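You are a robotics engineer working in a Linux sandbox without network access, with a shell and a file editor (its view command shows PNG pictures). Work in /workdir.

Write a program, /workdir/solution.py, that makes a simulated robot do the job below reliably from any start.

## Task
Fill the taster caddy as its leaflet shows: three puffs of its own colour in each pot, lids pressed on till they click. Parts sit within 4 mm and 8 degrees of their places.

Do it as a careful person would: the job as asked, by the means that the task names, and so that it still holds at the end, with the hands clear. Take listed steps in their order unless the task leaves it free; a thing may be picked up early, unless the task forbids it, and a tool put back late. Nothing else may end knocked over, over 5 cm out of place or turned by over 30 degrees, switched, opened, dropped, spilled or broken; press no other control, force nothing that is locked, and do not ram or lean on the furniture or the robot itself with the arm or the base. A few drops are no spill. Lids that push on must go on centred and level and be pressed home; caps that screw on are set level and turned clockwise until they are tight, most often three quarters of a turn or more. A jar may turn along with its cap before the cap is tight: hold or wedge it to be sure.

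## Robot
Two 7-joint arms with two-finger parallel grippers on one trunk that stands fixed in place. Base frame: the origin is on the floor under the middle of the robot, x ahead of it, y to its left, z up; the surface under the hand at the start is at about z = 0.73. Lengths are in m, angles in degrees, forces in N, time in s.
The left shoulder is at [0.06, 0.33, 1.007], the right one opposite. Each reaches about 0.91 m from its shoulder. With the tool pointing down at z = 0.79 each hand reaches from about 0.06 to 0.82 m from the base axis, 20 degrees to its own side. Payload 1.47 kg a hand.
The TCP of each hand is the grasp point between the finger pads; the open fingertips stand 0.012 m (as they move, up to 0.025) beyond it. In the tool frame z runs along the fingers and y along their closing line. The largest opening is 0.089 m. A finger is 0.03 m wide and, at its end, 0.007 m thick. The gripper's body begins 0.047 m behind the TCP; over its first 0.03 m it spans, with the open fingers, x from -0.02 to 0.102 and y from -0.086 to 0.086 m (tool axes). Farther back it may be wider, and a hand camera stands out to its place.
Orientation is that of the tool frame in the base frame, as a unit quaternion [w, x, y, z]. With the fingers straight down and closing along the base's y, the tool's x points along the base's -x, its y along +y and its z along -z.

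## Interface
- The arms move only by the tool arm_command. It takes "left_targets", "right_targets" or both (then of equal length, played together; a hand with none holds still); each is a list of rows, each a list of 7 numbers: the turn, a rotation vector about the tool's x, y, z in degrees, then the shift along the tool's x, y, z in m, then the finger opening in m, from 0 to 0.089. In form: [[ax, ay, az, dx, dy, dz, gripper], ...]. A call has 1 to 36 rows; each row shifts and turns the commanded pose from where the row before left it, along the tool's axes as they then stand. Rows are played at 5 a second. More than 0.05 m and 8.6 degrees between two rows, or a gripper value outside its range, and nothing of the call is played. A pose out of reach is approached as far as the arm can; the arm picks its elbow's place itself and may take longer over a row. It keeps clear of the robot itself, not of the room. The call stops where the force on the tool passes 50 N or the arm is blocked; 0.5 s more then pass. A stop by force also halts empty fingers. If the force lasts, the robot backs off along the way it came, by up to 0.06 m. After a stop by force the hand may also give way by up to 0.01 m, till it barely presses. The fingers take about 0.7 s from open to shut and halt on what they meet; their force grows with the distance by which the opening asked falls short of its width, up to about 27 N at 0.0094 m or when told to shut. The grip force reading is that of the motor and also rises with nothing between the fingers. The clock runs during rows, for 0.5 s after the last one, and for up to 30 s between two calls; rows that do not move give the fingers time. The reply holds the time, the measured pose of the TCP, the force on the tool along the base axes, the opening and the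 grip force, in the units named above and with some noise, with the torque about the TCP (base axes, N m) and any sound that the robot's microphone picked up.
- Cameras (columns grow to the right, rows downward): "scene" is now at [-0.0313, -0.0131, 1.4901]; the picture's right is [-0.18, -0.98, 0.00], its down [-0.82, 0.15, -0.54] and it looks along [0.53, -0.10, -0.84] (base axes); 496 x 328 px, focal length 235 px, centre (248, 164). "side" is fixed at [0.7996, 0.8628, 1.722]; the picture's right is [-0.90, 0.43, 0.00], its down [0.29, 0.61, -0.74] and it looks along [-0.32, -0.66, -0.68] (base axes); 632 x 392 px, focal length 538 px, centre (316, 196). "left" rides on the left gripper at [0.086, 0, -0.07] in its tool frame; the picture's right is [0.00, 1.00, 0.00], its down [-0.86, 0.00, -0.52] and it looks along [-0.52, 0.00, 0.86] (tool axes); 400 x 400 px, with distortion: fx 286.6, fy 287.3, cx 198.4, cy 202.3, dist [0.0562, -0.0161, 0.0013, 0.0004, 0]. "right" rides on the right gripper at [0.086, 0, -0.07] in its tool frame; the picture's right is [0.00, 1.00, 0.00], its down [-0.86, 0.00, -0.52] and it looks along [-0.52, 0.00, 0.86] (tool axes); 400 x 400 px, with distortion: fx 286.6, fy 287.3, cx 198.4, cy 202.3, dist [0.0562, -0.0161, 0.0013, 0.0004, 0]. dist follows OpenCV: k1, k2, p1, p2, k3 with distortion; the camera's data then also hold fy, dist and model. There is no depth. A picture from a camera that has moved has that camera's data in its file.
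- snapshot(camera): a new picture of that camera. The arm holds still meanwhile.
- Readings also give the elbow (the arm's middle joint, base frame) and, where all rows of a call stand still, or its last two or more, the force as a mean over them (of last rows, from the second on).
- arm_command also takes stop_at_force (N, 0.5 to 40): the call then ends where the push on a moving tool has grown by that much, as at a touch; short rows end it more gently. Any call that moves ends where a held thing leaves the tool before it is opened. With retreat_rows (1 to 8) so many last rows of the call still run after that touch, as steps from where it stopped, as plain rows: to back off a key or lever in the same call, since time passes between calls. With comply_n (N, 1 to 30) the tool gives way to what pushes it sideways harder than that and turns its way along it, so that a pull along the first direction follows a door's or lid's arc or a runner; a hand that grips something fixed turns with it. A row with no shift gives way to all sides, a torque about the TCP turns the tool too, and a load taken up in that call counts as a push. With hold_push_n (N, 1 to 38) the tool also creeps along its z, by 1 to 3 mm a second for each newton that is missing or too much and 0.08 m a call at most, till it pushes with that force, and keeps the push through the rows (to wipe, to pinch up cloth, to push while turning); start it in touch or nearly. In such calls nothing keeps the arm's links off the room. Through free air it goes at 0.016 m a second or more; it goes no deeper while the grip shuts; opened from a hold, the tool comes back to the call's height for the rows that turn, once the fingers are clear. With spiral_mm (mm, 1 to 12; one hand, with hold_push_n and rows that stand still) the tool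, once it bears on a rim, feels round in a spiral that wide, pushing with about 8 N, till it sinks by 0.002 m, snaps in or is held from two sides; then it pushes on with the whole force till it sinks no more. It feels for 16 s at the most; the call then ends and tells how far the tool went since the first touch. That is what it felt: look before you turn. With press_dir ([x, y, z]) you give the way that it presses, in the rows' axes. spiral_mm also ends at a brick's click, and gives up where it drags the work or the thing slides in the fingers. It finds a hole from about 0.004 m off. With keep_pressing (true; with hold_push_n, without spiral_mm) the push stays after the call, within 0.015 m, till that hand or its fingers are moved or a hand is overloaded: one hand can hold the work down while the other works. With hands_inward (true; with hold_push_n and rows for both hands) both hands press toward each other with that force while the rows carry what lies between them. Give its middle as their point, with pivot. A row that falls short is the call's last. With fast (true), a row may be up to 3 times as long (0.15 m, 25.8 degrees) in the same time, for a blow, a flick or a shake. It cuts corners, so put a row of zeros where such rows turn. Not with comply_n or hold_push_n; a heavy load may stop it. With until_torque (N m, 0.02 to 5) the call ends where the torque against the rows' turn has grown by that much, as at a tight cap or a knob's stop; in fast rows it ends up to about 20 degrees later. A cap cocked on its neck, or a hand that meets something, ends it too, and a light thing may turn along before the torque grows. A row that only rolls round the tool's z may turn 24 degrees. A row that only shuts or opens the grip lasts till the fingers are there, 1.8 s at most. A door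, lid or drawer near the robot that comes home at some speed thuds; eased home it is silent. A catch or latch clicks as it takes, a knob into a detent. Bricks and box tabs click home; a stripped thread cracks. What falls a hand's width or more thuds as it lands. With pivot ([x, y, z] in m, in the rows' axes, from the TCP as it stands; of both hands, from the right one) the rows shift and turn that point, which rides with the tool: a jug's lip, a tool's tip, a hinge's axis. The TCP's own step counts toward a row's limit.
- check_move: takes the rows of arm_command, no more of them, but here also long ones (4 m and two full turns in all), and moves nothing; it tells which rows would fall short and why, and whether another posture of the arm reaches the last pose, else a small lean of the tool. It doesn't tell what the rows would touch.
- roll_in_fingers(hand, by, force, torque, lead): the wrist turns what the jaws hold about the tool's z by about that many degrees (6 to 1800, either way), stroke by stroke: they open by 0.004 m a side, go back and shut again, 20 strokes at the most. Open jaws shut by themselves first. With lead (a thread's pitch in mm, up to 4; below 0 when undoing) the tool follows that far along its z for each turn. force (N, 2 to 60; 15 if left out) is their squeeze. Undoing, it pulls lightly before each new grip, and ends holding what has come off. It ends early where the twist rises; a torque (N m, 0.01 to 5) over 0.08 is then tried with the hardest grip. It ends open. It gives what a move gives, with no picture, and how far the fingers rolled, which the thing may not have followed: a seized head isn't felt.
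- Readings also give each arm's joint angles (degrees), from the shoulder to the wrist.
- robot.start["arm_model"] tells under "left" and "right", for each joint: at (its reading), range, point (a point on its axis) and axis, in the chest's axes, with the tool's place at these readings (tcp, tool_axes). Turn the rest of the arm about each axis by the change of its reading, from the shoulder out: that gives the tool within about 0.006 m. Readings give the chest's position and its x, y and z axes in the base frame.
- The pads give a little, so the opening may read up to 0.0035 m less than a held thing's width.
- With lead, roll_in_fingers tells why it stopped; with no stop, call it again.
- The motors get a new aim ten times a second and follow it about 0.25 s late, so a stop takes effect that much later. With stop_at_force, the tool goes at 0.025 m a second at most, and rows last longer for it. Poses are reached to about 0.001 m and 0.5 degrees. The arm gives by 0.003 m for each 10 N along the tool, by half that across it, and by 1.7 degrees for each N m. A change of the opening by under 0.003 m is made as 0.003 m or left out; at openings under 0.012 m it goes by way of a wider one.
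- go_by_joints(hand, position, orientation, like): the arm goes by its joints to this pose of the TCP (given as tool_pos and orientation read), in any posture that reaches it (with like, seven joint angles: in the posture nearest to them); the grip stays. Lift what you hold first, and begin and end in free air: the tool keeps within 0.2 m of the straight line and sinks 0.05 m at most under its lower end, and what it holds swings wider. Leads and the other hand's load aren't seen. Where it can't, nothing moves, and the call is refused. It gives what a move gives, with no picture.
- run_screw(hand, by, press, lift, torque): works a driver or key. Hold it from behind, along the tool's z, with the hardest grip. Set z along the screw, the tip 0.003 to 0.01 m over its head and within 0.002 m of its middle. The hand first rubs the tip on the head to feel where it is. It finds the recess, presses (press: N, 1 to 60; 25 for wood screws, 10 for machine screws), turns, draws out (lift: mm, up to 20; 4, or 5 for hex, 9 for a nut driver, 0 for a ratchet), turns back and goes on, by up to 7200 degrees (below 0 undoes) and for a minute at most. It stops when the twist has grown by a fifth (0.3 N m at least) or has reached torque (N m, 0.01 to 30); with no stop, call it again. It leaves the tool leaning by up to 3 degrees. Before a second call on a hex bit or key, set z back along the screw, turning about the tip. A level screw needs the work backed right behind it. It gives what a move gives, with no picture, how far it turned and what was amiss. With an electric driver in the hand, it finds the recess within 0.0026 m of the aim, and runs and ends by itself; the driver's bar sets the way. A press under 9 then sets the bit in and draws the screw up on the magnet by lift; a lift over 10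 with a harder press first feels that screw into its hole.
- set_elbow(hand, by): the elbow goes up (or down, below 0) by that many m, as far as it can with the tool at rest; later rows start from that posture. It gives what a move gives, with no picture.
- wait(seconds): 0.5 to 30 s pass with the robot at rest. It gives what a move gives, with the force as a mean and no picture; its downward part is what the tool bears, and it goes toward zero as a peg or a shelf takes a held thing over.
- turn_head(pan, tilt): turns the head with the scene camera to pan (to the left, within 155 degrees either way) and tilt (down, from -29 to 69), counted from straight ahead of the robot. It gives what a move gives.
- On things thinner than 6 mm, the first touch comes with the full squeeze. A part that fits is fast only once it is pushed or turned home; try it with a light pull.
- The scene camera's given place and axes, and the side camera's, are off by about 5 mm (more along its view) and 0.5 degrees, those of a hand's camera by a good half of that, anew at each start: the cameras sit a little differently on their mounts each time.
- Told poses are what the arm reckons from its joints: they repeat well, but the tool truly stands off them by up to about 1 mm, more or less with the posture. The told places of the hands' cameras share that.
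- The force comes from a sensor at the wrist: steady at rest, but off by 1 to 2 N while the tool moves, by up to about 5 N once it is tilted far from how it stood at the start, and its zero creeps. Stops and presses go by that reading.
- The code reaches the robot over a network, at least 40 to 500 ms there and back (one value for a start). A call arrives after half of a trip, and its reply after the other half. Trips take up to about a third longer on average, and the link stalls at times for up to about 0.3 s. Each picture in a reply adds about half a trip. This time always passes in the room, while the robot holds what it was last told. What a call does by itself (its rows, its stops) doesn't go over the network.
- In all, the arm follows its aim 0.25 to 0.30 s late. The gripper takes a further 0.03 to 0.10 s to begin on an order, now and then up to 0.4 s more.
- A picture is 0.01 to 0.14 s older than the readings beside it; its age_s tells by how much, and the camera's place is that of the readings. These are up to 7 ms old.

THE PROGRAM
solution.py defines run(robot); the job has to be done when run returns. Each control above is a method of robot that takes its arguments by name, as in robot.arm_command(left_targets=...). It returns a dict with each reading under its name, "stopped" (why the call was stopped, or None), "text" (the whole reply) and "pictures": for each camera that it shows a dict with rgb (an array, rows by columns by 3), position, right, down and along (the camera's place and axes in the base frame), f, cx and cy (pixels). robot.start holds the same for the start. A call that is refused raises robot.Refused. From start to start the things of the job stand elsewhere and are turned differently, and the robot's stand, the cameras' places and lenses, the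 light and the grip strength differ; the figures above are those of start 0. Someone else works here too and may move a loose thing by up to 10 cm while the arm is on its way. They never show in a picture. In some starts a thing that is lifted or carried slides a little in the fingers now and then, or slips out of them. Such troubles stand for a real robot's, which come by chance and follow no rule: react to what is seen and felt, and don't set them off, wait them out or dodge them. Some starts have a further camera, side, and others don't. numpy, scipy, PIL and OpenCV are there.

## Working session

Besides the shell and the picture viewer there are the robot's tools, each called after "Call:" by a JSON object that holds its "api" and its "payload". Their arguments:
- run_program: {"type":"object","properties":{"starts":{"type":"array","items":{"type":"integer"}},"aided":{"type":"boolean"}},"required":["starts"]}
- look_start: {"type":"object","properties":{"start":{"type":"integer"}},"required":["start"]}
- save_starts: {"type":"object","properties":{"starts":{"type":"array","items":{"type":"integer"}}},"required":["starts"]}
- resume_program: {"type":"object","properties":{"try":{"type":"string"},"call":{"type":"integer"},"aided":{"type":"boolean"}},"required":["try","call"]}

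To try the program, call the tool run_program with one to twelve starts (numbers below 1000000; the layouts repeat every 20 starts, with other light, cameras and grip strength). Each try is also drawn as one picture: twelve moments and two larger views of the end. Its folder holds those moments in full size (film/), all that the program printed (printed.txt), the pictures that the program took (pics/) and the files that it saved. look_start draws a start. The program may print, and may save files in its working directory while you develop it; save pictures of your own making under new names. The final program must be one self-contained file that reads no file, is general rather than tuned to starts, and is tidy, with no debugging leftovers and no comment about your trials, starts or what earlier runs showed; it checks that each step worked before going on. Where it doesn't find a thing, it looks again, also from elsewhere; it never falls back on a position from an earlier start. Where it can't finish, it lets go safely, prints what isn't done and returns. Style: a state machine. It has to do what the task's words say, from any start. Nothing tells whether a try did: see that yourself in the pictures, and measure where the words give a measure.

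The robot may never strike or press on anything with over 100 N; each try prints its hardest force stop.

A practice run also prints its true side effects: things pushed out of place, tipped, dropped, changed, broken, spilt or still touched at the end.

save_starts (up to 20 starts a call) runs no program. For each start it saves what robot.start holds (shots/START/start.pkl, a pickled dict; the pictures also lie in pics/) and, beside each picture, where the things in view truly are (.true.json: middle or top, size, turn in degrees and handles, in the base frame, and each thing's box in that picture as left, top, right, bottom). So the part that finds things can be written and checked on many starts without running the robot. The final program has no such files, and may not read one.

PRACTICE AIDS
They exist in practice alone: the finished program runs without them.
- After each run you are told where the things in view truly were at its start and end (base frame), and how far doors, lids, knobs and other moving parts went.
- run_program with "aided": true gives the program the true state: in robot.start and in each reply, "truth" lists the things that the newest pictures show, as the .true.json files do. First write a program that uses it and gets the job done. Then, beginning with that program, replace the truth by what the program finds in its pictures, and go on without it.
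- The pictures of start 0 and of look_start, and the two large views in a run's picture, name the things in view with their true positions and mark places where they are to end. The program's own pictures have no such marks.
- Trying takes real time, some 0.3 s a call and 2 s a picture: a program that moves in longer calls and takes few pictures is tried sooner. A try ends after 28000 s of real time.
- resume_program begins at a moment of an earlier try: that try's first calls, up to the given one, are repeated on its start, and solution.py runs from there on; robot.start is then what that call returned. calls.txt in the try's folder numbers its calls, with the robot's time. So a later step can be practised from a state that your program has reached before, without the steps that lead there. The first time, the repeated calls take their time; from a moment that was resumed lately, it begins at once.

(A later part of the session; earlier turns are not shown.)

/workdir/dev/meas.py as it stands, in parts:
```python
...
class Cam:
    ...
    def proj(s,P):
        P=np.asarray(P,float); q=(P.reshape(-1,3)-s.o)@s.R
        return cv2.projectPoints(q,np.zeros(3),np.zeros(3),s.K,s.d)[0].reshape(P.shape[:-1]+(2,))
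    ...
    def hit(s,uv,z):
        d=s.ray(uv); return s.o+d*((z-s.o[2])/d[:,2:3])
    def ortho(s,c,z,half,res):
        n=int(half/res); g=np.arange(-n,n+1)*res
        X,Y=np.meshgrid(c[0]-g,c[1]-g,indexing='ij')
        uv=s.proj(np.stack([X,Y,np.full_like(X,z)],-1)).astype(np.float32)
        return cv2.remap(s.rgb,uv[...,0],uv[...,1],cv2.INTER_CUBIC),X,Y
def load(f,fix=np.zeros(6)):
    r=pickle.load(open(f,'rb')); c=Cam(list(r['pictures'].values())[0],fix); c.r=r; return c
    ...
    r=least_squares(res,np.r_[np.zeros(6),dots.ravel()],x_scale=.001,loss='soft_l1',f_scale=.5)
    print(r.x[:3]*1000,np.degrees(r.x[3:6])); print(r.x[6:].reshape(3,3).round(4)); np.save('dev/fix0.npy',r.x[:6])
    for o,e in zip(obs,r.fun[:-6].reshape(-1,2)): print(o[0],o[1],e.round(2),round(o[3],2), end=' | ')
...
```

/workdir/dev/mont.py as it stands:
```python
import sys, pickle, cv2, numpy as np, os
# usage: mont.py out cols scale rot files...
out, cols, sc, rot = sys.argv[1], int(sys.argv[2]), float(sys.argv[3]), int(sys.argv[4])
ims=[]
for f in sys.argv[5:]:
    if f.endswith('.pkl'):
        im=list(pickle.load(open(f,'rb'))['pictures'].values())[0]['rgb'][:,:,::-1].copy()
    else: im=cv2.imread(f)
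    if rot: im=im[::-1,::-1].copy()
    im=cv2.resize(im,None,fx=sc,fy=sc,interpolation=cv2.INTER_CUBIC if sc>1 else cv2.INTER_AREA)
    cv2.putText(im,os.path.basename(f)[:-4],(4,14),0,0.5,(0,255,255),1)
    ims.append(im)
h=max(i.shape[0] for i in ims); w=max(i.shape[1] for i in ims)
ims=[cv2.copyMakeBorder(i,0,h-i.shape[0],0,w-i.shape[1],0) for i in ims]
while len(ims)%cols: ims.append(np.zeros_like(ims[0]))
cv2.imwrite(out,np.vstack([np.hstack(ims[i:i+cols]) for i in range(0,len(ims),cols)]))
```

View /workdir/pics/m.png

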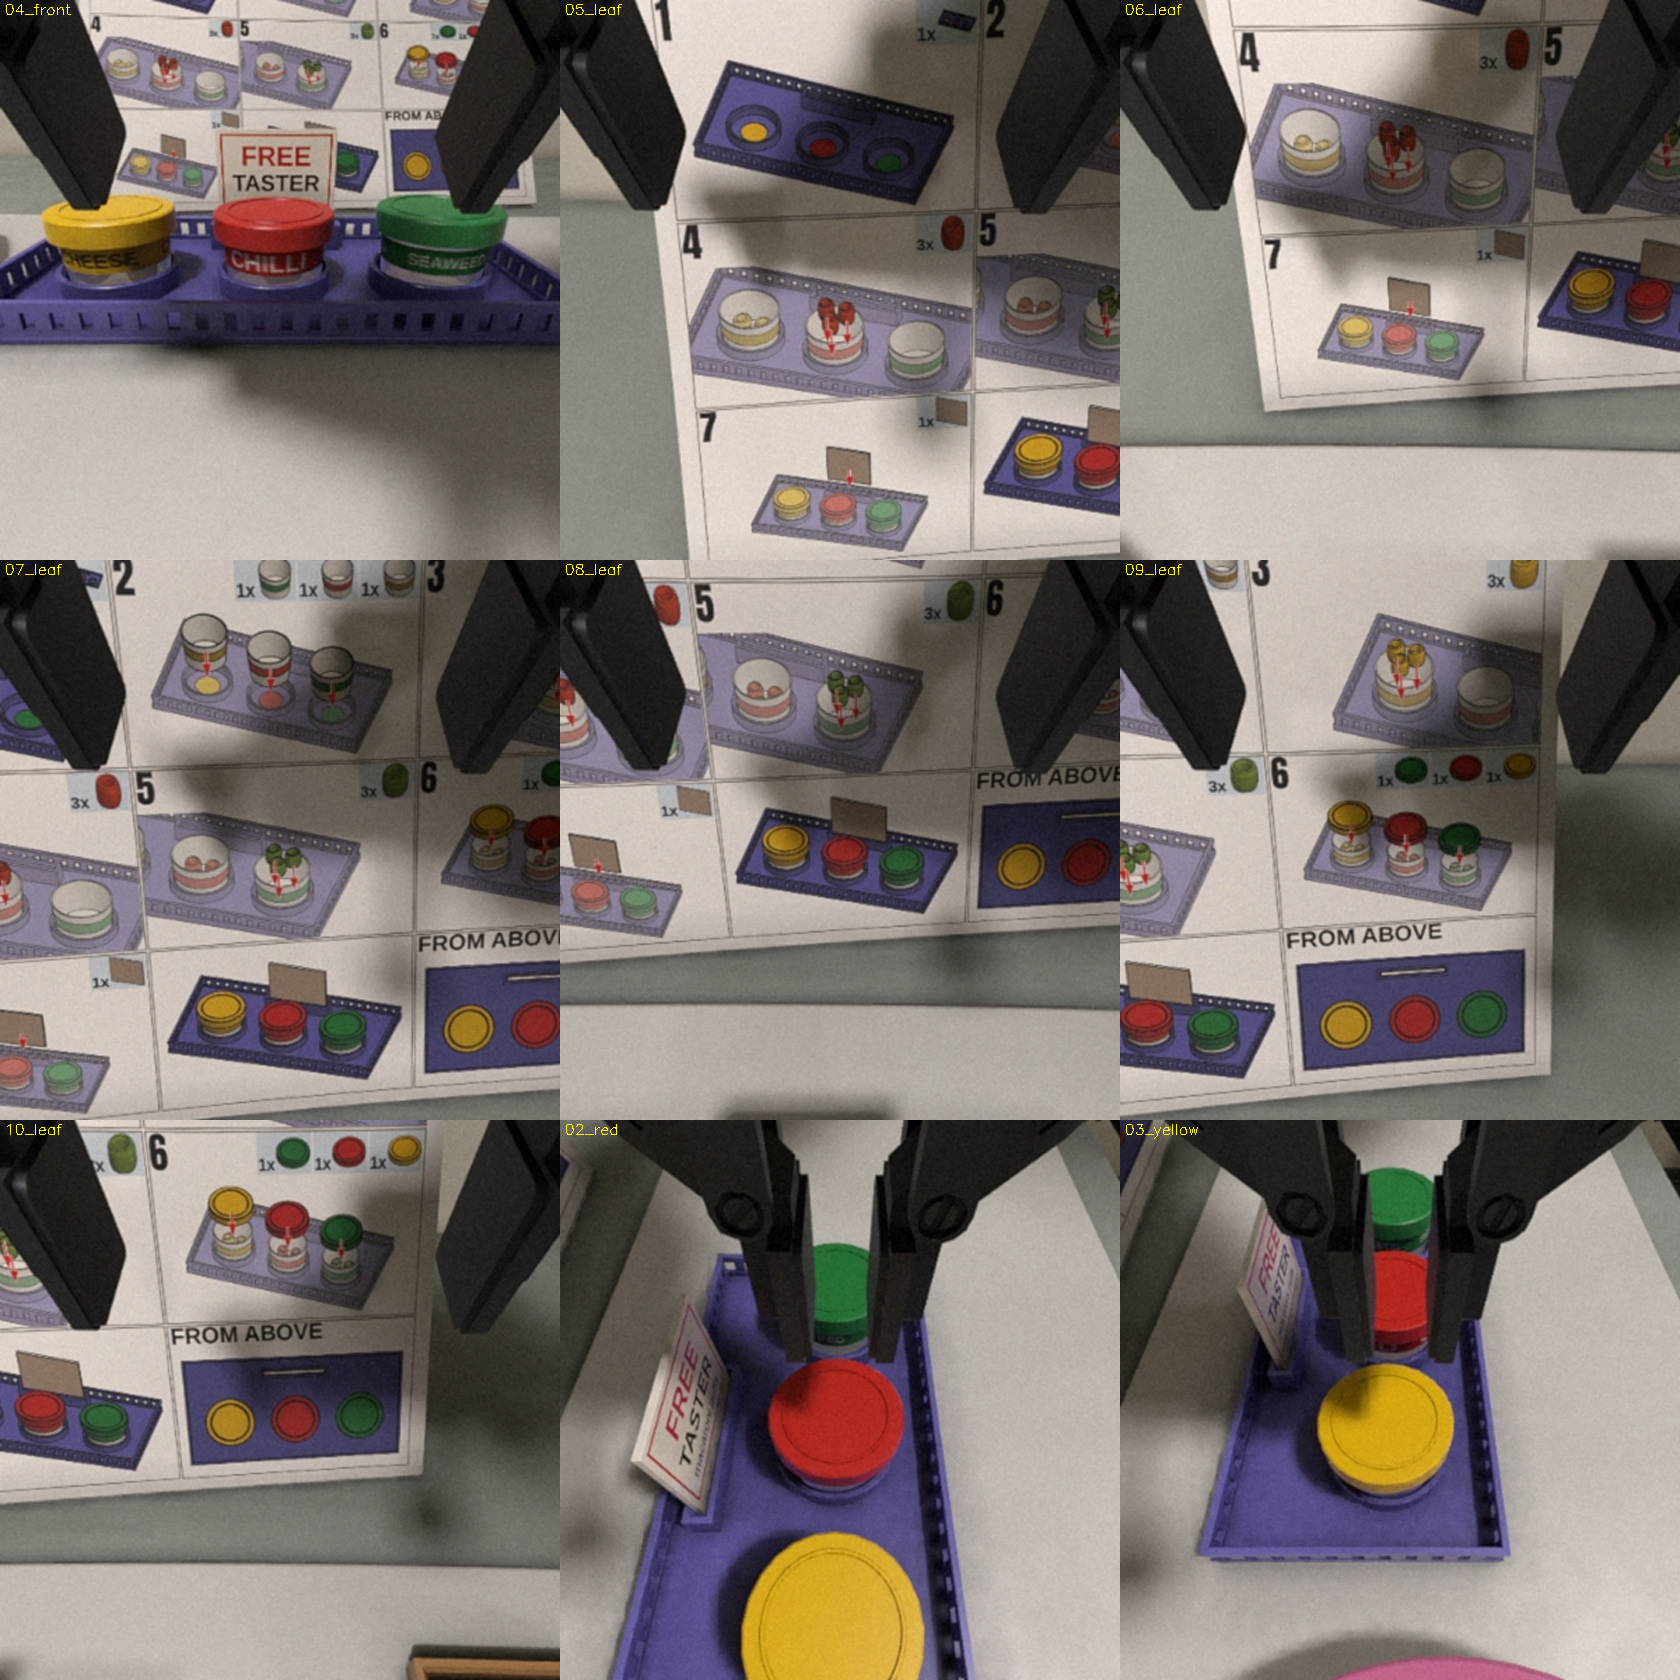

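```bash
cd /workdir/runs/004_start0; python3 -c "
import pickle
for n in ['leaf%d'%i for i in range(10)]+['caddy0','caddy1','caddy2','sign0','sign1']:
    r=pickle.load(open(n+'.pkl','rb')); t=r['truth']; t=t['things'] if isinstance(t,dict) else t
    print(n,r['pictures']['right']['position'],[(a['centre'],a['yaw'],a['tilt'],a['foot_top_z']) for a in t if 'sign' in a['name']])
"; ls film; cd ../006_start0; ls film;  python3 ../../dev/mont.py ../../pics/m.png 2 1.6 0 ../004_start0/film/0[3-4]*.png film/0[58]*.png
```

```text
leaf0 [ 5.179e-01 -3.000e-04  9.952e-01] [([0.574, -0.23, 0.773], -90.0, 2, [0.738, 0.808])]
leaf1 [0.5956 0.0758 0.9685] [([0.574, -0.23, 0.773], -90.0, 2, [0.738, 0.808])]
leaf2 [ 0.5961 -0.0524  0.9682] [([0.574, -0.23, 0.773], -90.0, 2, [0.738, 0.808])]
leaf3 [ 0.5956 -0.1835  0.968 ] [([0.574, -0.23, 0.773], -90.0, 2, [0.738, 0.808])]
leaf4 [ 0.537  -0.1837  0.9122] [([0.574, -0.23, 0.773], -90.0, 2, [0.738, 0.808])]
leaf5 [ 0.5364 -0.0534  0.9119] [([0.574, -0.23, 0.773], -90.0, 2, [0.738, 0.808])]
leaf6 [0.537  0.0765 0.9115] [([0.574, -0.23, 0.773], -90.0, 2, [0.738, 0.808])]
leaf7 [0.4883 0.0764 0.8662] [([0.574, -0.23, 0.773], -90.0, 2, [0.738, 0.808])]
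leaf8 [ 0.4881 -0.0526  0.8662] [([0.574, -0.23, 0.773], -90.0, 2, [0.738, 0.808])]
leaf9 [ 0.4887 -0.1715  0.8682] [([0.574, -0.238, 0.782], -90.0, 18, [0.738, 0.825])]
caddy0 [ 0.3296 -0.0135  0.9316] [([0.572, -0.234, 0.78], -89.0, 14, [0.738, 0.822])]
caddy1 [ 0.3662 -0.0138  0.9624] [([0.572, -0.234, 0.78], -89.0, 14, [0.738, 0.822])]
caddy2 [ 0.3302 -0.0736  0.8717] [([0.572, -0.234, 0.78], -89.0, 14, [0.738, 0.822])]
sign0 [ 0.3992 -0.2849  0.9628] [([0.572, -0.234, 0.78], -89.0, 14, [0.738, 0.822])]
sign1 [ 0.3458 -0.2837  0.8567] [([0.572, -0.234, 0.78], -89.0, 14, [0.738, 0.822])]
00_0s.png
01_7s.png
02_13s.png
03_19s.png
04_26s.png
05_32s.png
06_38s.png
07_44s.png
08_50s.png
09_55s.png
10_60s.png
11_61s.png
00_0s.png
01_27s.png
02_45s.png
03_69s.png
04_86s.png
05_110s.png
06_131s.png
07_163s.png
08_193s.png
09_243s.png
10_285s.png
11_353s.png
```

View /workdir/pics/m.png

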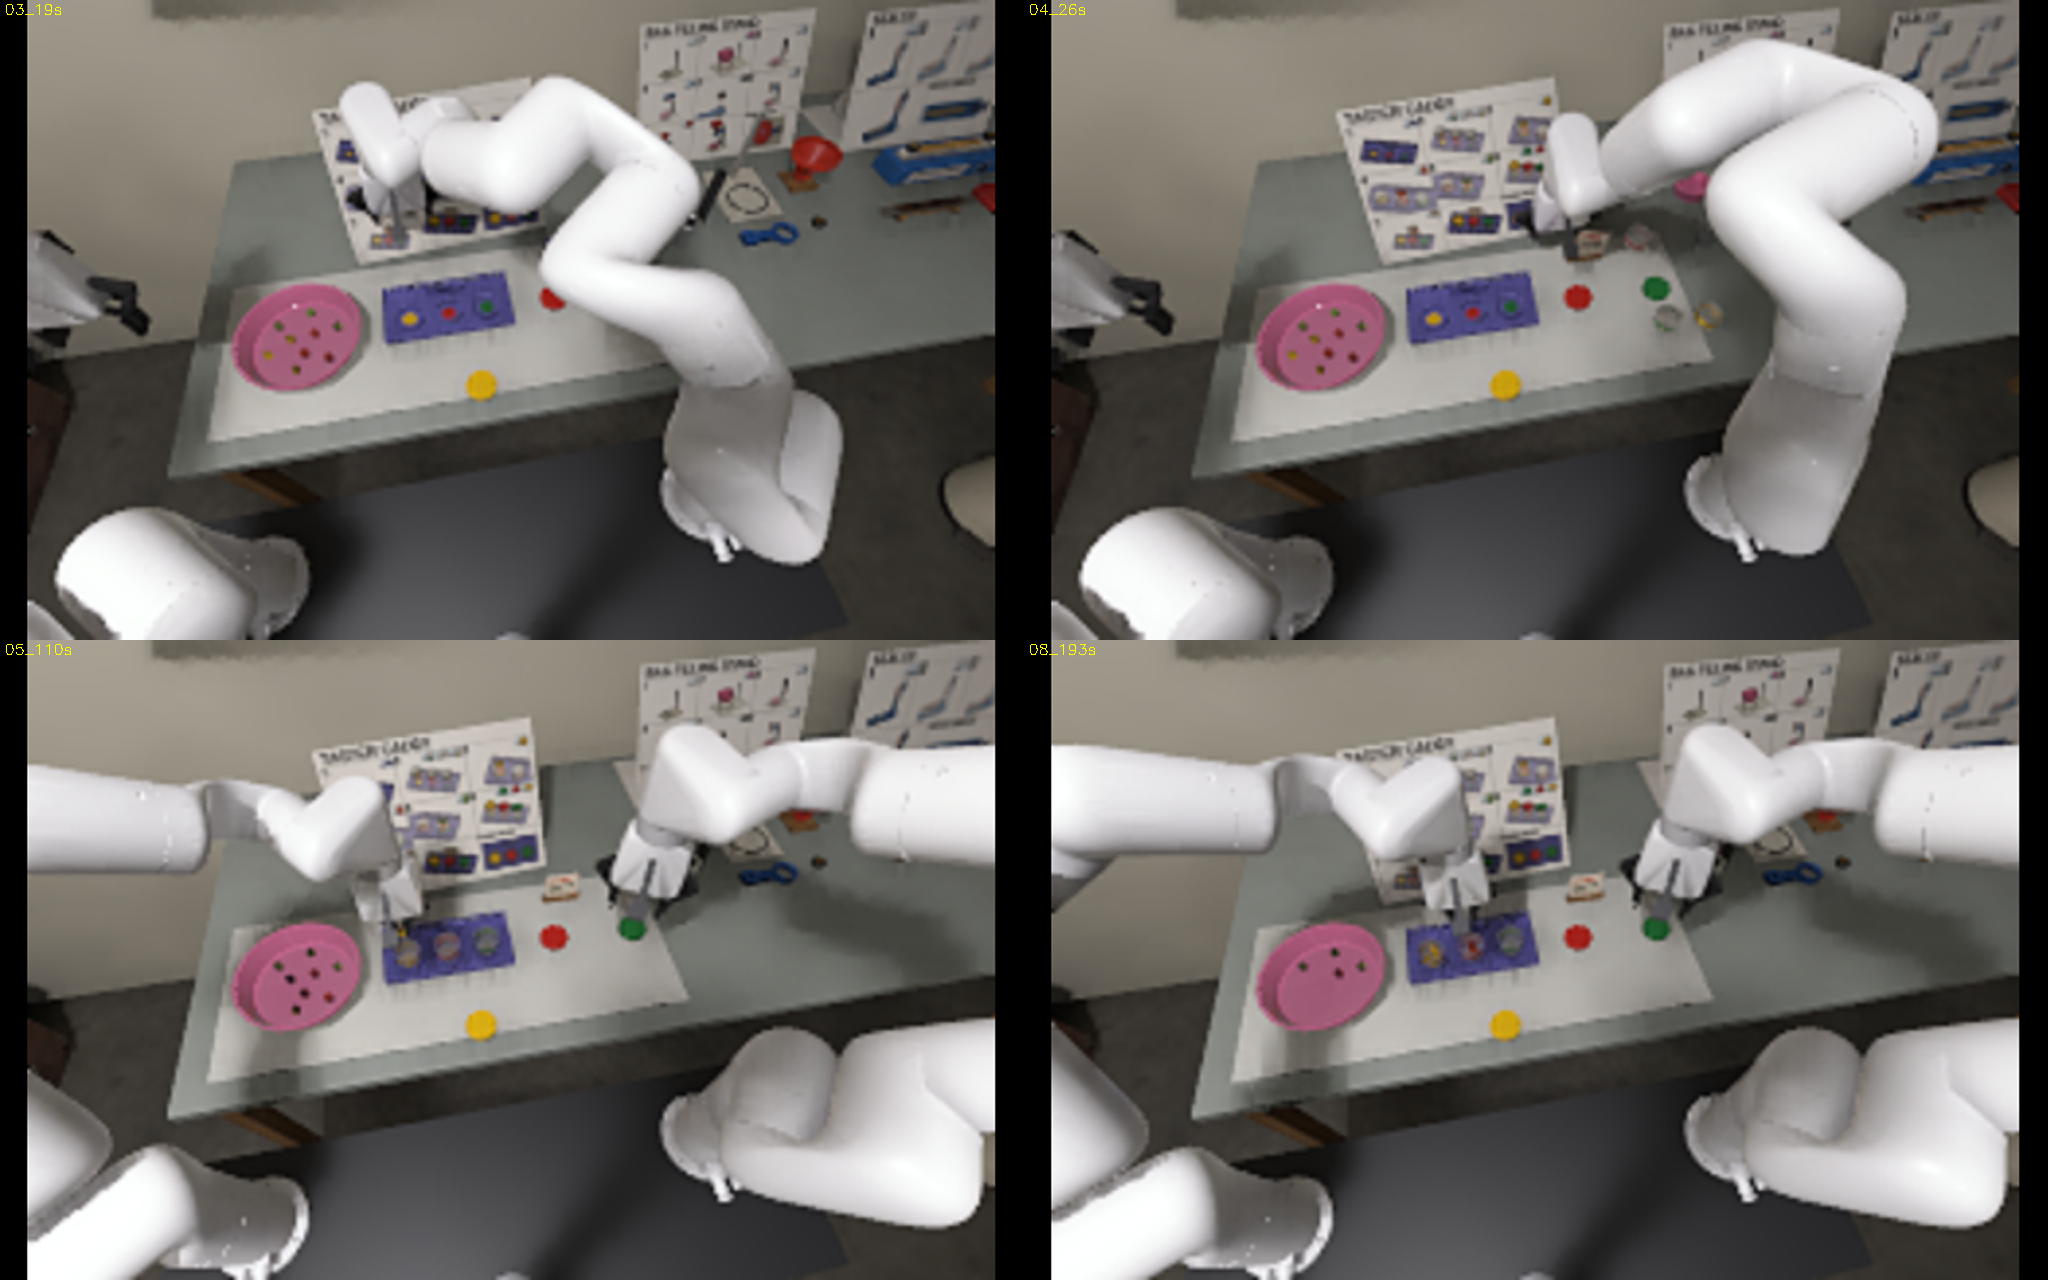

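```bash
cd /workdir; cat > dev/m2.py <<'EOF'
import sys, json; sys.path.insert(0,'dev')
from meas import *
ims=[]
for i in (0,1,3,5,7,12,13,16,18):
    s=pickle.load(open(f'shots/{i}/start.pkl','rb')); c=Cam(s['pictures']['scene'])
    sg=[a for a in json.load(open(f'shots/{i}/pics/000_scene.true.json'))['things'] if 'sign' in a['name']][0]['centre']
    o=np.array([sg[0]-.098,sg[1]+.25])
    im=c.ortho(o+[0,-.1],.738,.6,.002)[0][100:460].copy()
    P=lambda x,y:(int(300-(y+.1)/.002),int(200-x/.002))
    cv2.rectangle(im,P(.164,.41),P(-.176,-.43),(255,255,0),1); cv2.circle(im,P(0,0),3,(0,255,255),1); cv2.circle(im,P(-.016,.275),60,(0,255,255),1)
    cv2.line(im,P(.19,.2),P(.19,-.22),(255,0,0),1); cv2.putText(im,str(i),(5,20),0,.7,(255,255,0),2)
    ims.append(im)
cv2.imwrite('pics/m.png',np.vstack([np.hstack(ims[k:k+3]) for k in (0,3,6)])[...,::-1])
fix=np.load('dev/fix0.npy')
ims=[]
for n in ('w16','w60','w89'):
    c=load(f'runs/005_start0/{n}.pkl',fix); p,R,w=c.r['pose']
    y,z=np.meshgrid(np.arange(.09,-.09,-.0003),np.arange(-.05,.035,.0003))
    uv=c.proj(p+np.stack([np.full_like(y,.015),y,z],-1)@R.T).astype(np.float32)
    im=cv2.remap(c.rgb,uv[...,0],uv[...,1],cv2.INTER_CUBIC); im=(255*(im/255.)**.5).astype(np.uint8)
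    for k in range(-9,10): im[::4,int(300-k*.01/.0003)%600]=(255,0,0)
    for k in range(-4,4): im[int((k*.01+.05)/.0003),::4]=(255,0,0) if k else (0,255,0)
    ims.append(cv2.resize(im,None,fx=1.7,fy=1.7))
cv2.imwrite('pics/m2.png',np.vstack(ims)[...,::-1])
EOF
python3 dev/m2.py
```

```text
(no output)
```

View /workdir/pics/m.png

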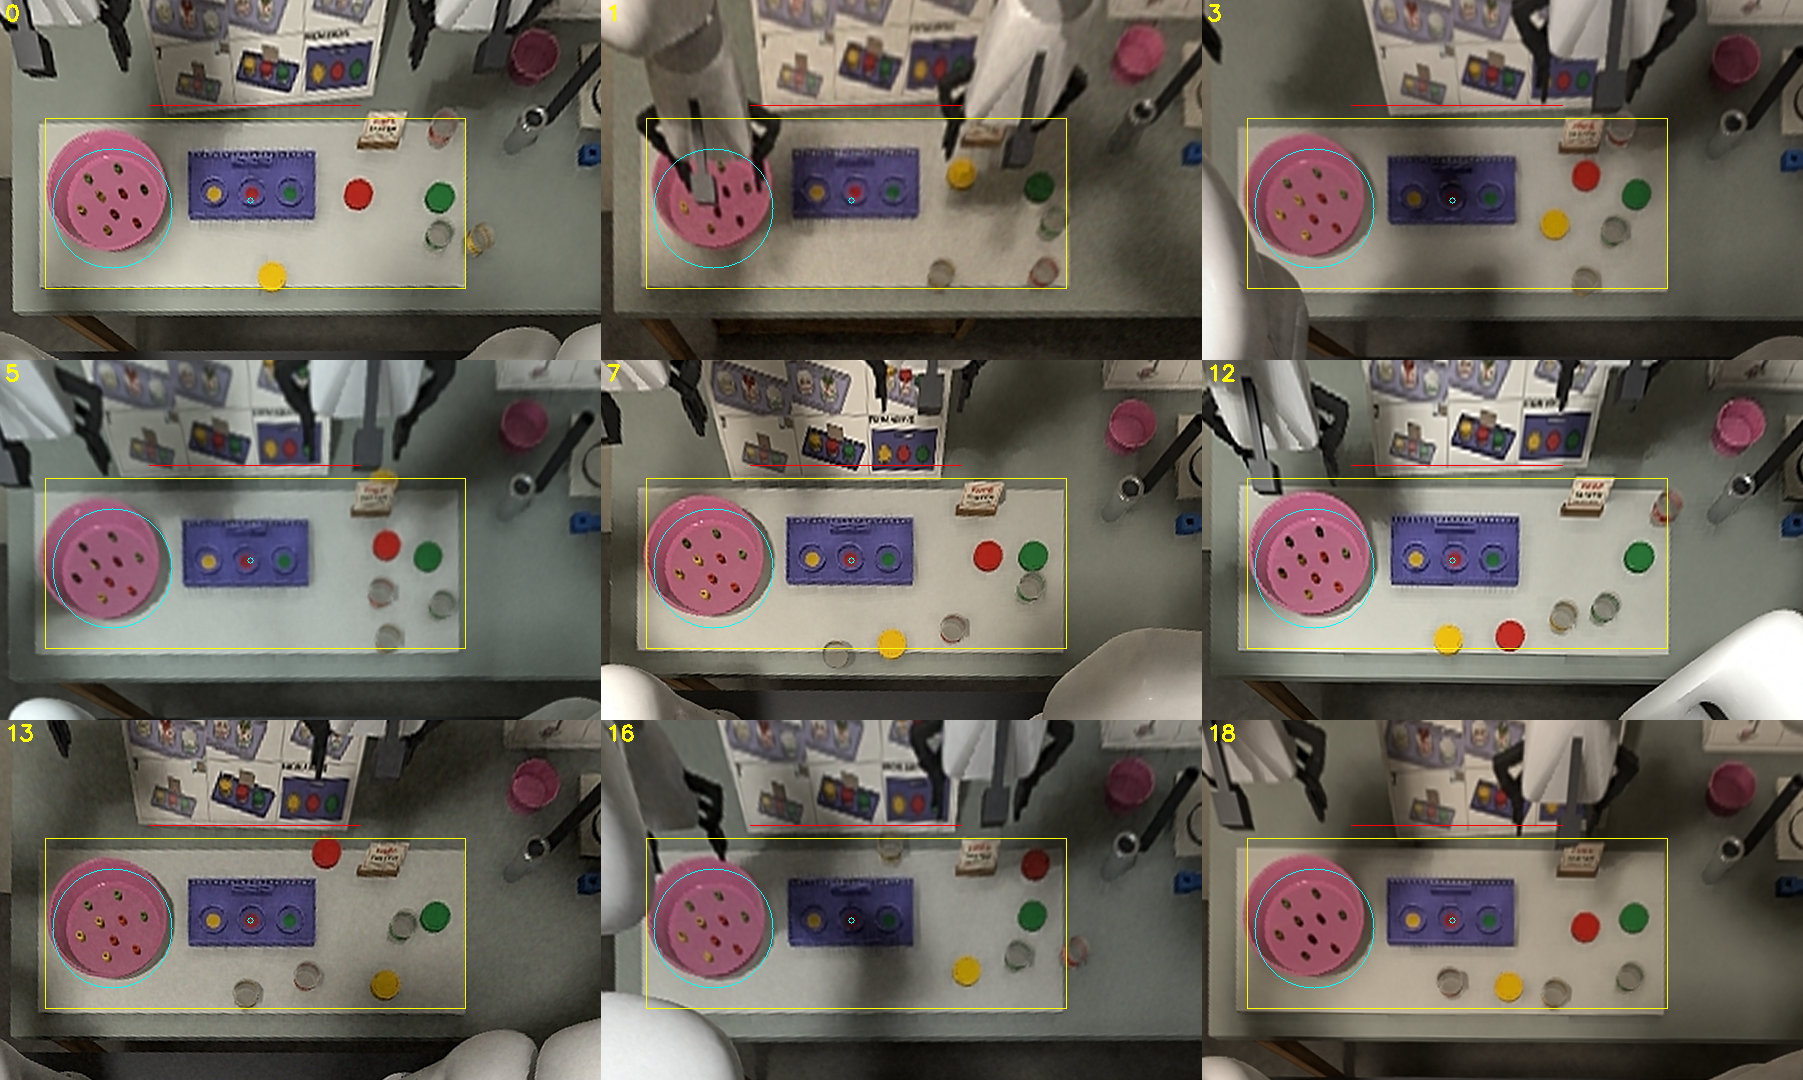

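View /workdir/pics/m2.png

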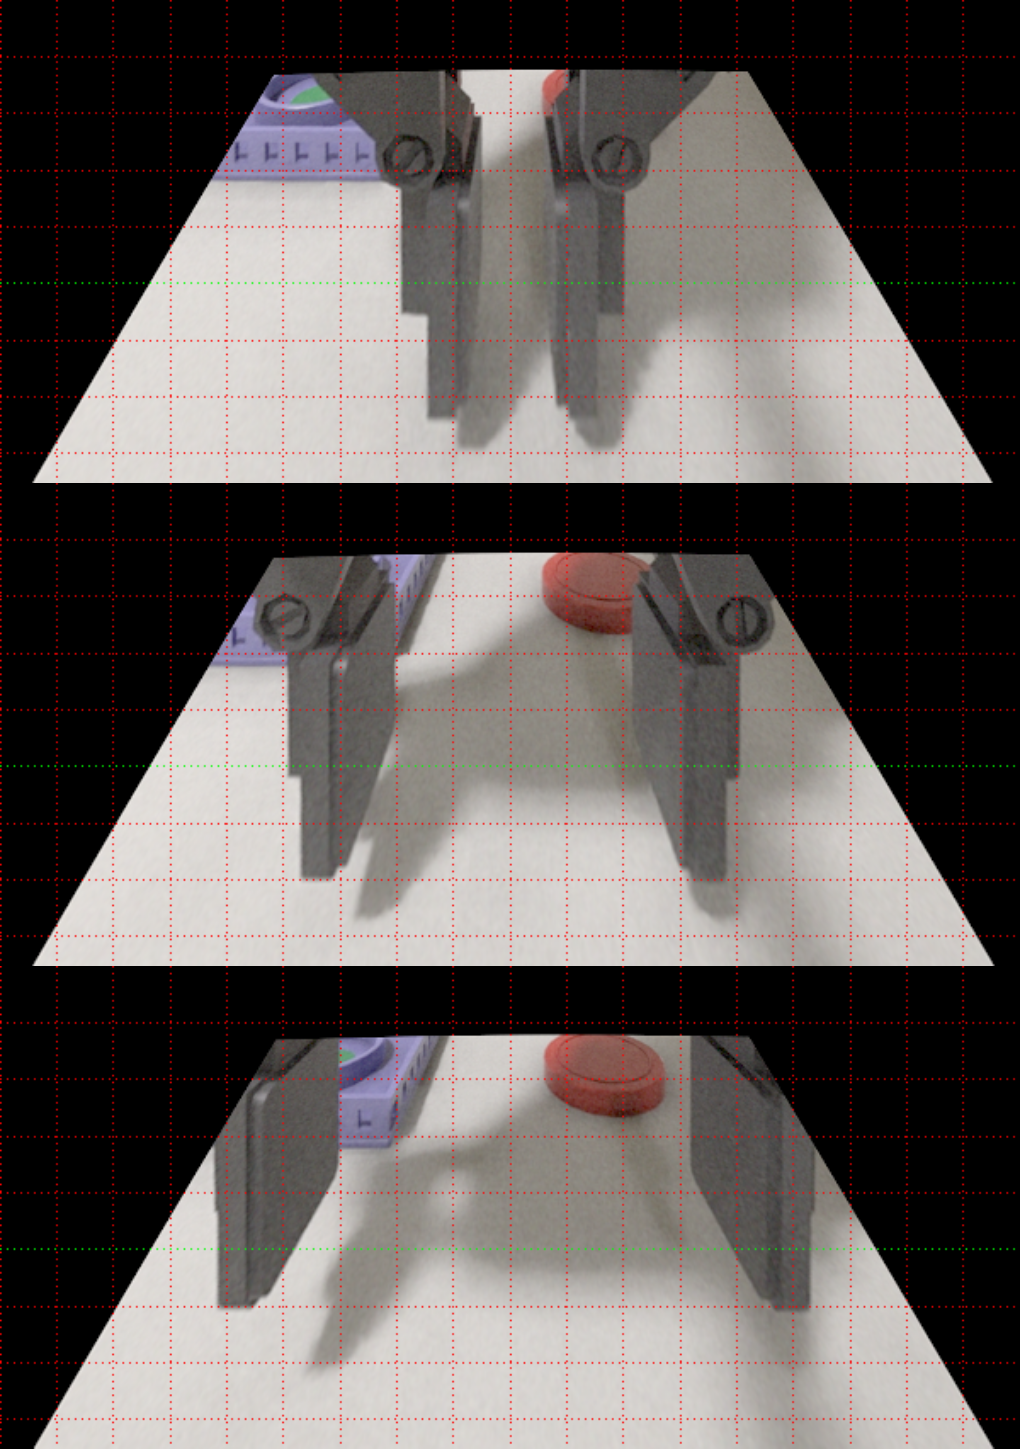

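```bash
cd /workdir; cat > dev/m3.py <<'EOF'
import sys, json; sys.path.insert(0,'dev')
from meas import *
fix=np.load('dev/fix0.npy')
def T(c,name):
    t=c.r['truth']; t=t['things'] if isinstance(t,dict) else t
    return np.array([a for a in t if a['name']==name][0]['centre'])
def crop(c,P,circles,half=75,sc=3.4):
    u,v=c.proj(P); M=np.array([[-sc,0,sc*(u+half)],[0,-sc,sc*(v+half)]])
    im=cv2.warpAffine(c.rgb,M,(int(2*half*sc),)*2,flags=cv2.INTER_CUBIC)
    a=np.linspace(0,2*np.pi,60)
    for r,h in circles:
        uv=c.proj(P+np.c_[r*np.cos(a),r*np.sin(a),np.full_like(a,h)])@M[:,:2].T+M[:,2]
        for q in uv: cv2.circle(im,tuple(np.round(q).astype(int)),1,(0,255,255),-1)
    return im
pot=[(.0255,.018),(.0215,-.018),(.0243,.007),(.023,-.005)]
ims=[]
for f,n in (('006_start0/02_seaweed_held','seaweed pot'),('006_start0/01_seaweed_pre','seaweed pot'),('006_start0/05_chilli_pre','chilli pot'),('004_start0/pot1','chilli pot'),('004_start0/sign1','chilli pot'),('006_start0/08_chilli_in','chilli pot')):
    c=load(f'runs/{f}.pkl',fix); ims.append(crop(c,T(c,n),pot,*((75,3.4) if 'held' in f else (51,5))))
lid=[(.0285,.005),(.0285,-.005)]
for f,n in (('006_start0/32_green_held','green pot lid'),('006_start0/31_green_pre','green pot lid'),('004_start0/sign3','red pot lid')):
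    c=load(f'runs/{f}.pkl',fix); ims.append(crop(c,T(c,n),lid))
cv2.imwrite('pics/m.png',np.vstack([np.hstack(ims[k:k+3]) for k in (0,3,6)])[...,::-1])
ims=[]
for f in ('007_start0/04_front','007_start0/02_red','004_start0/leaf4'):
    c=load(f'runs/{f}.pkl',fix); P=T(c,'taster sign'); print(P)
    y,z=np.meshgrid(np.arange(.05,-.05,-.0002),np.arange(.05,-.05,-.0002))
    s=np.sin(np.radians(3 if '007' in f else 2))
    uv=c.proj(P+np.stack([z*s-.0015,y,z],-1)).astype(np.float32)
    im=cv2.remap(c.rgb,uv[...,0],uv[...,1],cv2.INTER_CUBIC)
    for k in (75,100,400,425): im[::5,k]=(0,255,255); im[k,::5]=(0,255,255)
    ims.append(im)
c=load('runs/004_start0/leaf2.pkl',fix)
cv2.imwrite('pics/m2.png',np.hstack(ims)[...,::-1])
c=load('runs/005_start0/c05.pkl',fix)
def b(f,uvs,sc):
    c=load(f,fix); print(f,(c.hit(399-np.array(uvs)/sc,.738)-[.476,.02,0]).round(4))
b('runs/004_start0/pot0.pkl',[(318,521),(100,521),(355,20)],2)
b('runs/006_start0/05_chilli_pre.pkl',[(158,142),(300,142),(127,390)],1)
b('runs/004_start0/bowl0.pkl',[(108,235),(10,600),(300,195)],2)
EOF
python3 dev/m3.py
```

```text
[0.537 0.023 0.777]
[0.537 0.022 0.777]
[ 0.574 -0.23   0.773]
runs/004_start0/pot0.pkl [[-0.1836 -0.4298  0.738 ]
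 [-0.1834 -0.3678  0.738 ]
 [ 0.1    -0.428   0.738 ]]
runs/006_start0/05_chilli_pre.pkl [[ 0.145  -0.4267  0.738 ]
 [ 0.045  -0.4273  0.738 ]
 [ 0.1463 -0.2829  0.738 ]]
runs/004_start0/bowl0.pkl [[ 0.1082  0.4258  0.738 ]
 [-0.0653  0.4125  0.738 ]
 [ 0.1394  0.3338  0.738 ]]
```

View /workdir/pics/m.png

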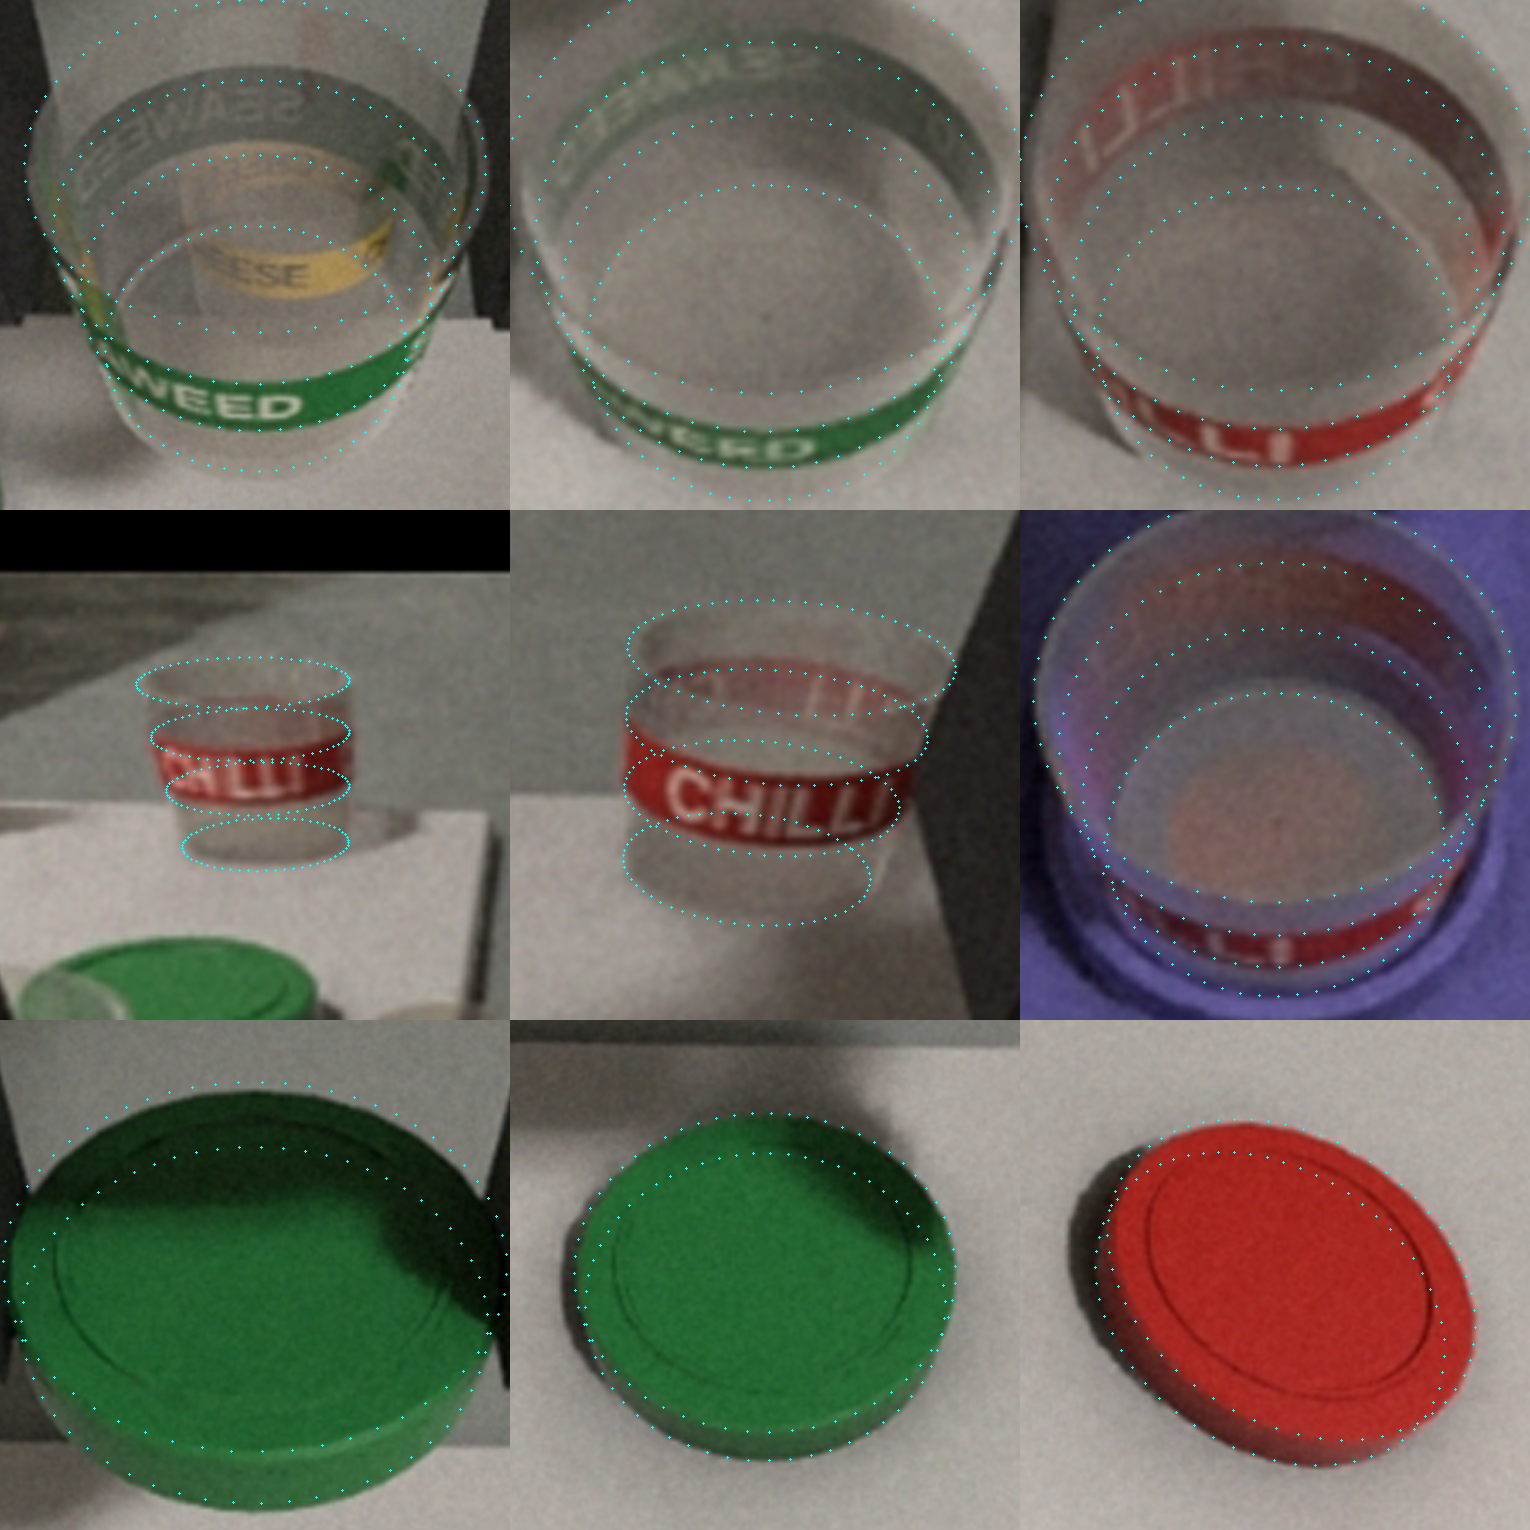

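View /workdir/pics/m2.png

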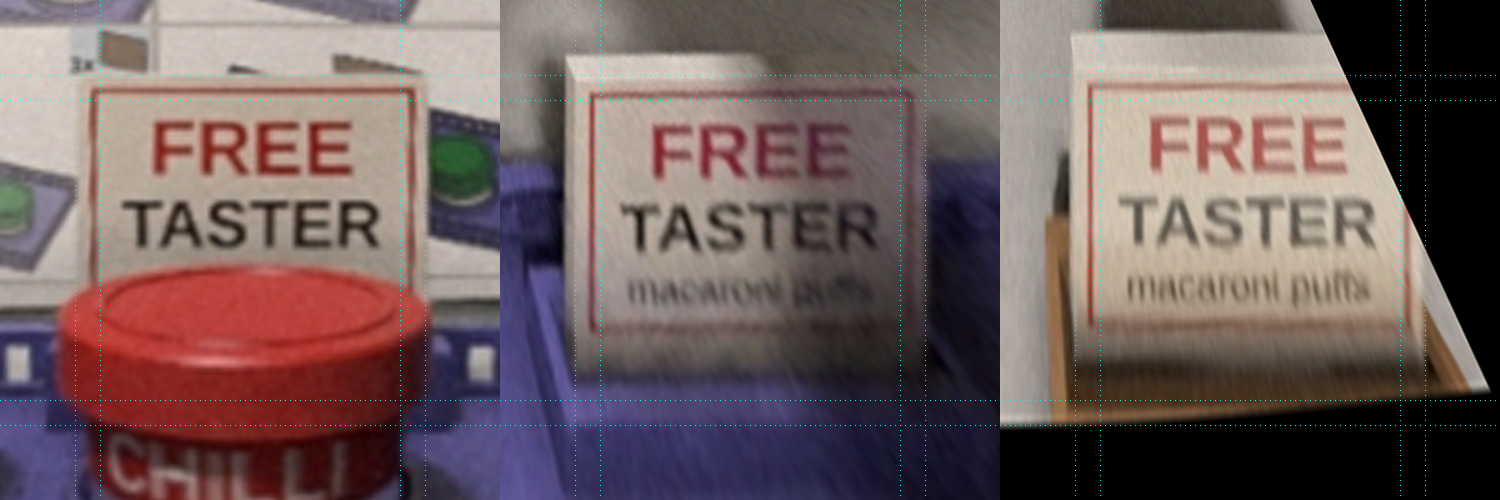

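```bash
cd /workdir; cat > dev/m4.py <<'EOF'
import sys, json; sys.path.insert(0,'dev')
from meas import *
fix=np.load('dev/fix0.npy')
ims=[]
for f,box in (('007_start0/05_leaf',(90,180,300,290)),('007_start0/06_leaf',(90,55,300,165)),('007_start0/08_leaf',(90,45,300,155)),('007_start0/09_leaf',(140,35,350,145))):
    c=load(f'runs/{f}.pkl',fix); im=c.rgb[::-1,::-1][box[1]:box[3],box[0]:box[2]]
    im=cv2.resize(im,None,fx=4,fy=4,interpolation=cv2.INTER_LANCZOS4); ims.append((255*np.clip(im/np.percentile(im,99),0,1)**.8).astype(np.uint8))
cv2.imwrite('pics/m.png',np.vstack([np.hstack(ims[:2]),np.hstack(ims[2:])])[...,::-1])
ims=[]
a=np.linspace(0,2*np.pi,90)
for f in ('004_start0/bowl0','006_start0/17_puff_held','006_start0/13_puff_pre','006_start0/29_puff_held'):
    c=load(f'runs/{f}.pkl'); im=cv2.resize(c.rgb,None,fx=2,fy=2)
    for r,z in ((.08,.742),(.088,.746),(.108,.778),(.114,.778)):
        for q in c.proj(np.c_[.456+r*np.cos(a),.295+r*np.sin(a),np.full_like(a,z)]): cv2.circle(im,tuple(np.round(2*q+.5).astype(int)),1,(0,255,255),-1)
    ims.append(im[::-1,::-1])
cv2.imwrite('pics/m2.png',np.vstack([np.hstack(ims[:2]),np.hstack(ims[2:])])[...,::-1])
EOF
python3 dev/m4.py
```

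```text
(no output)
```

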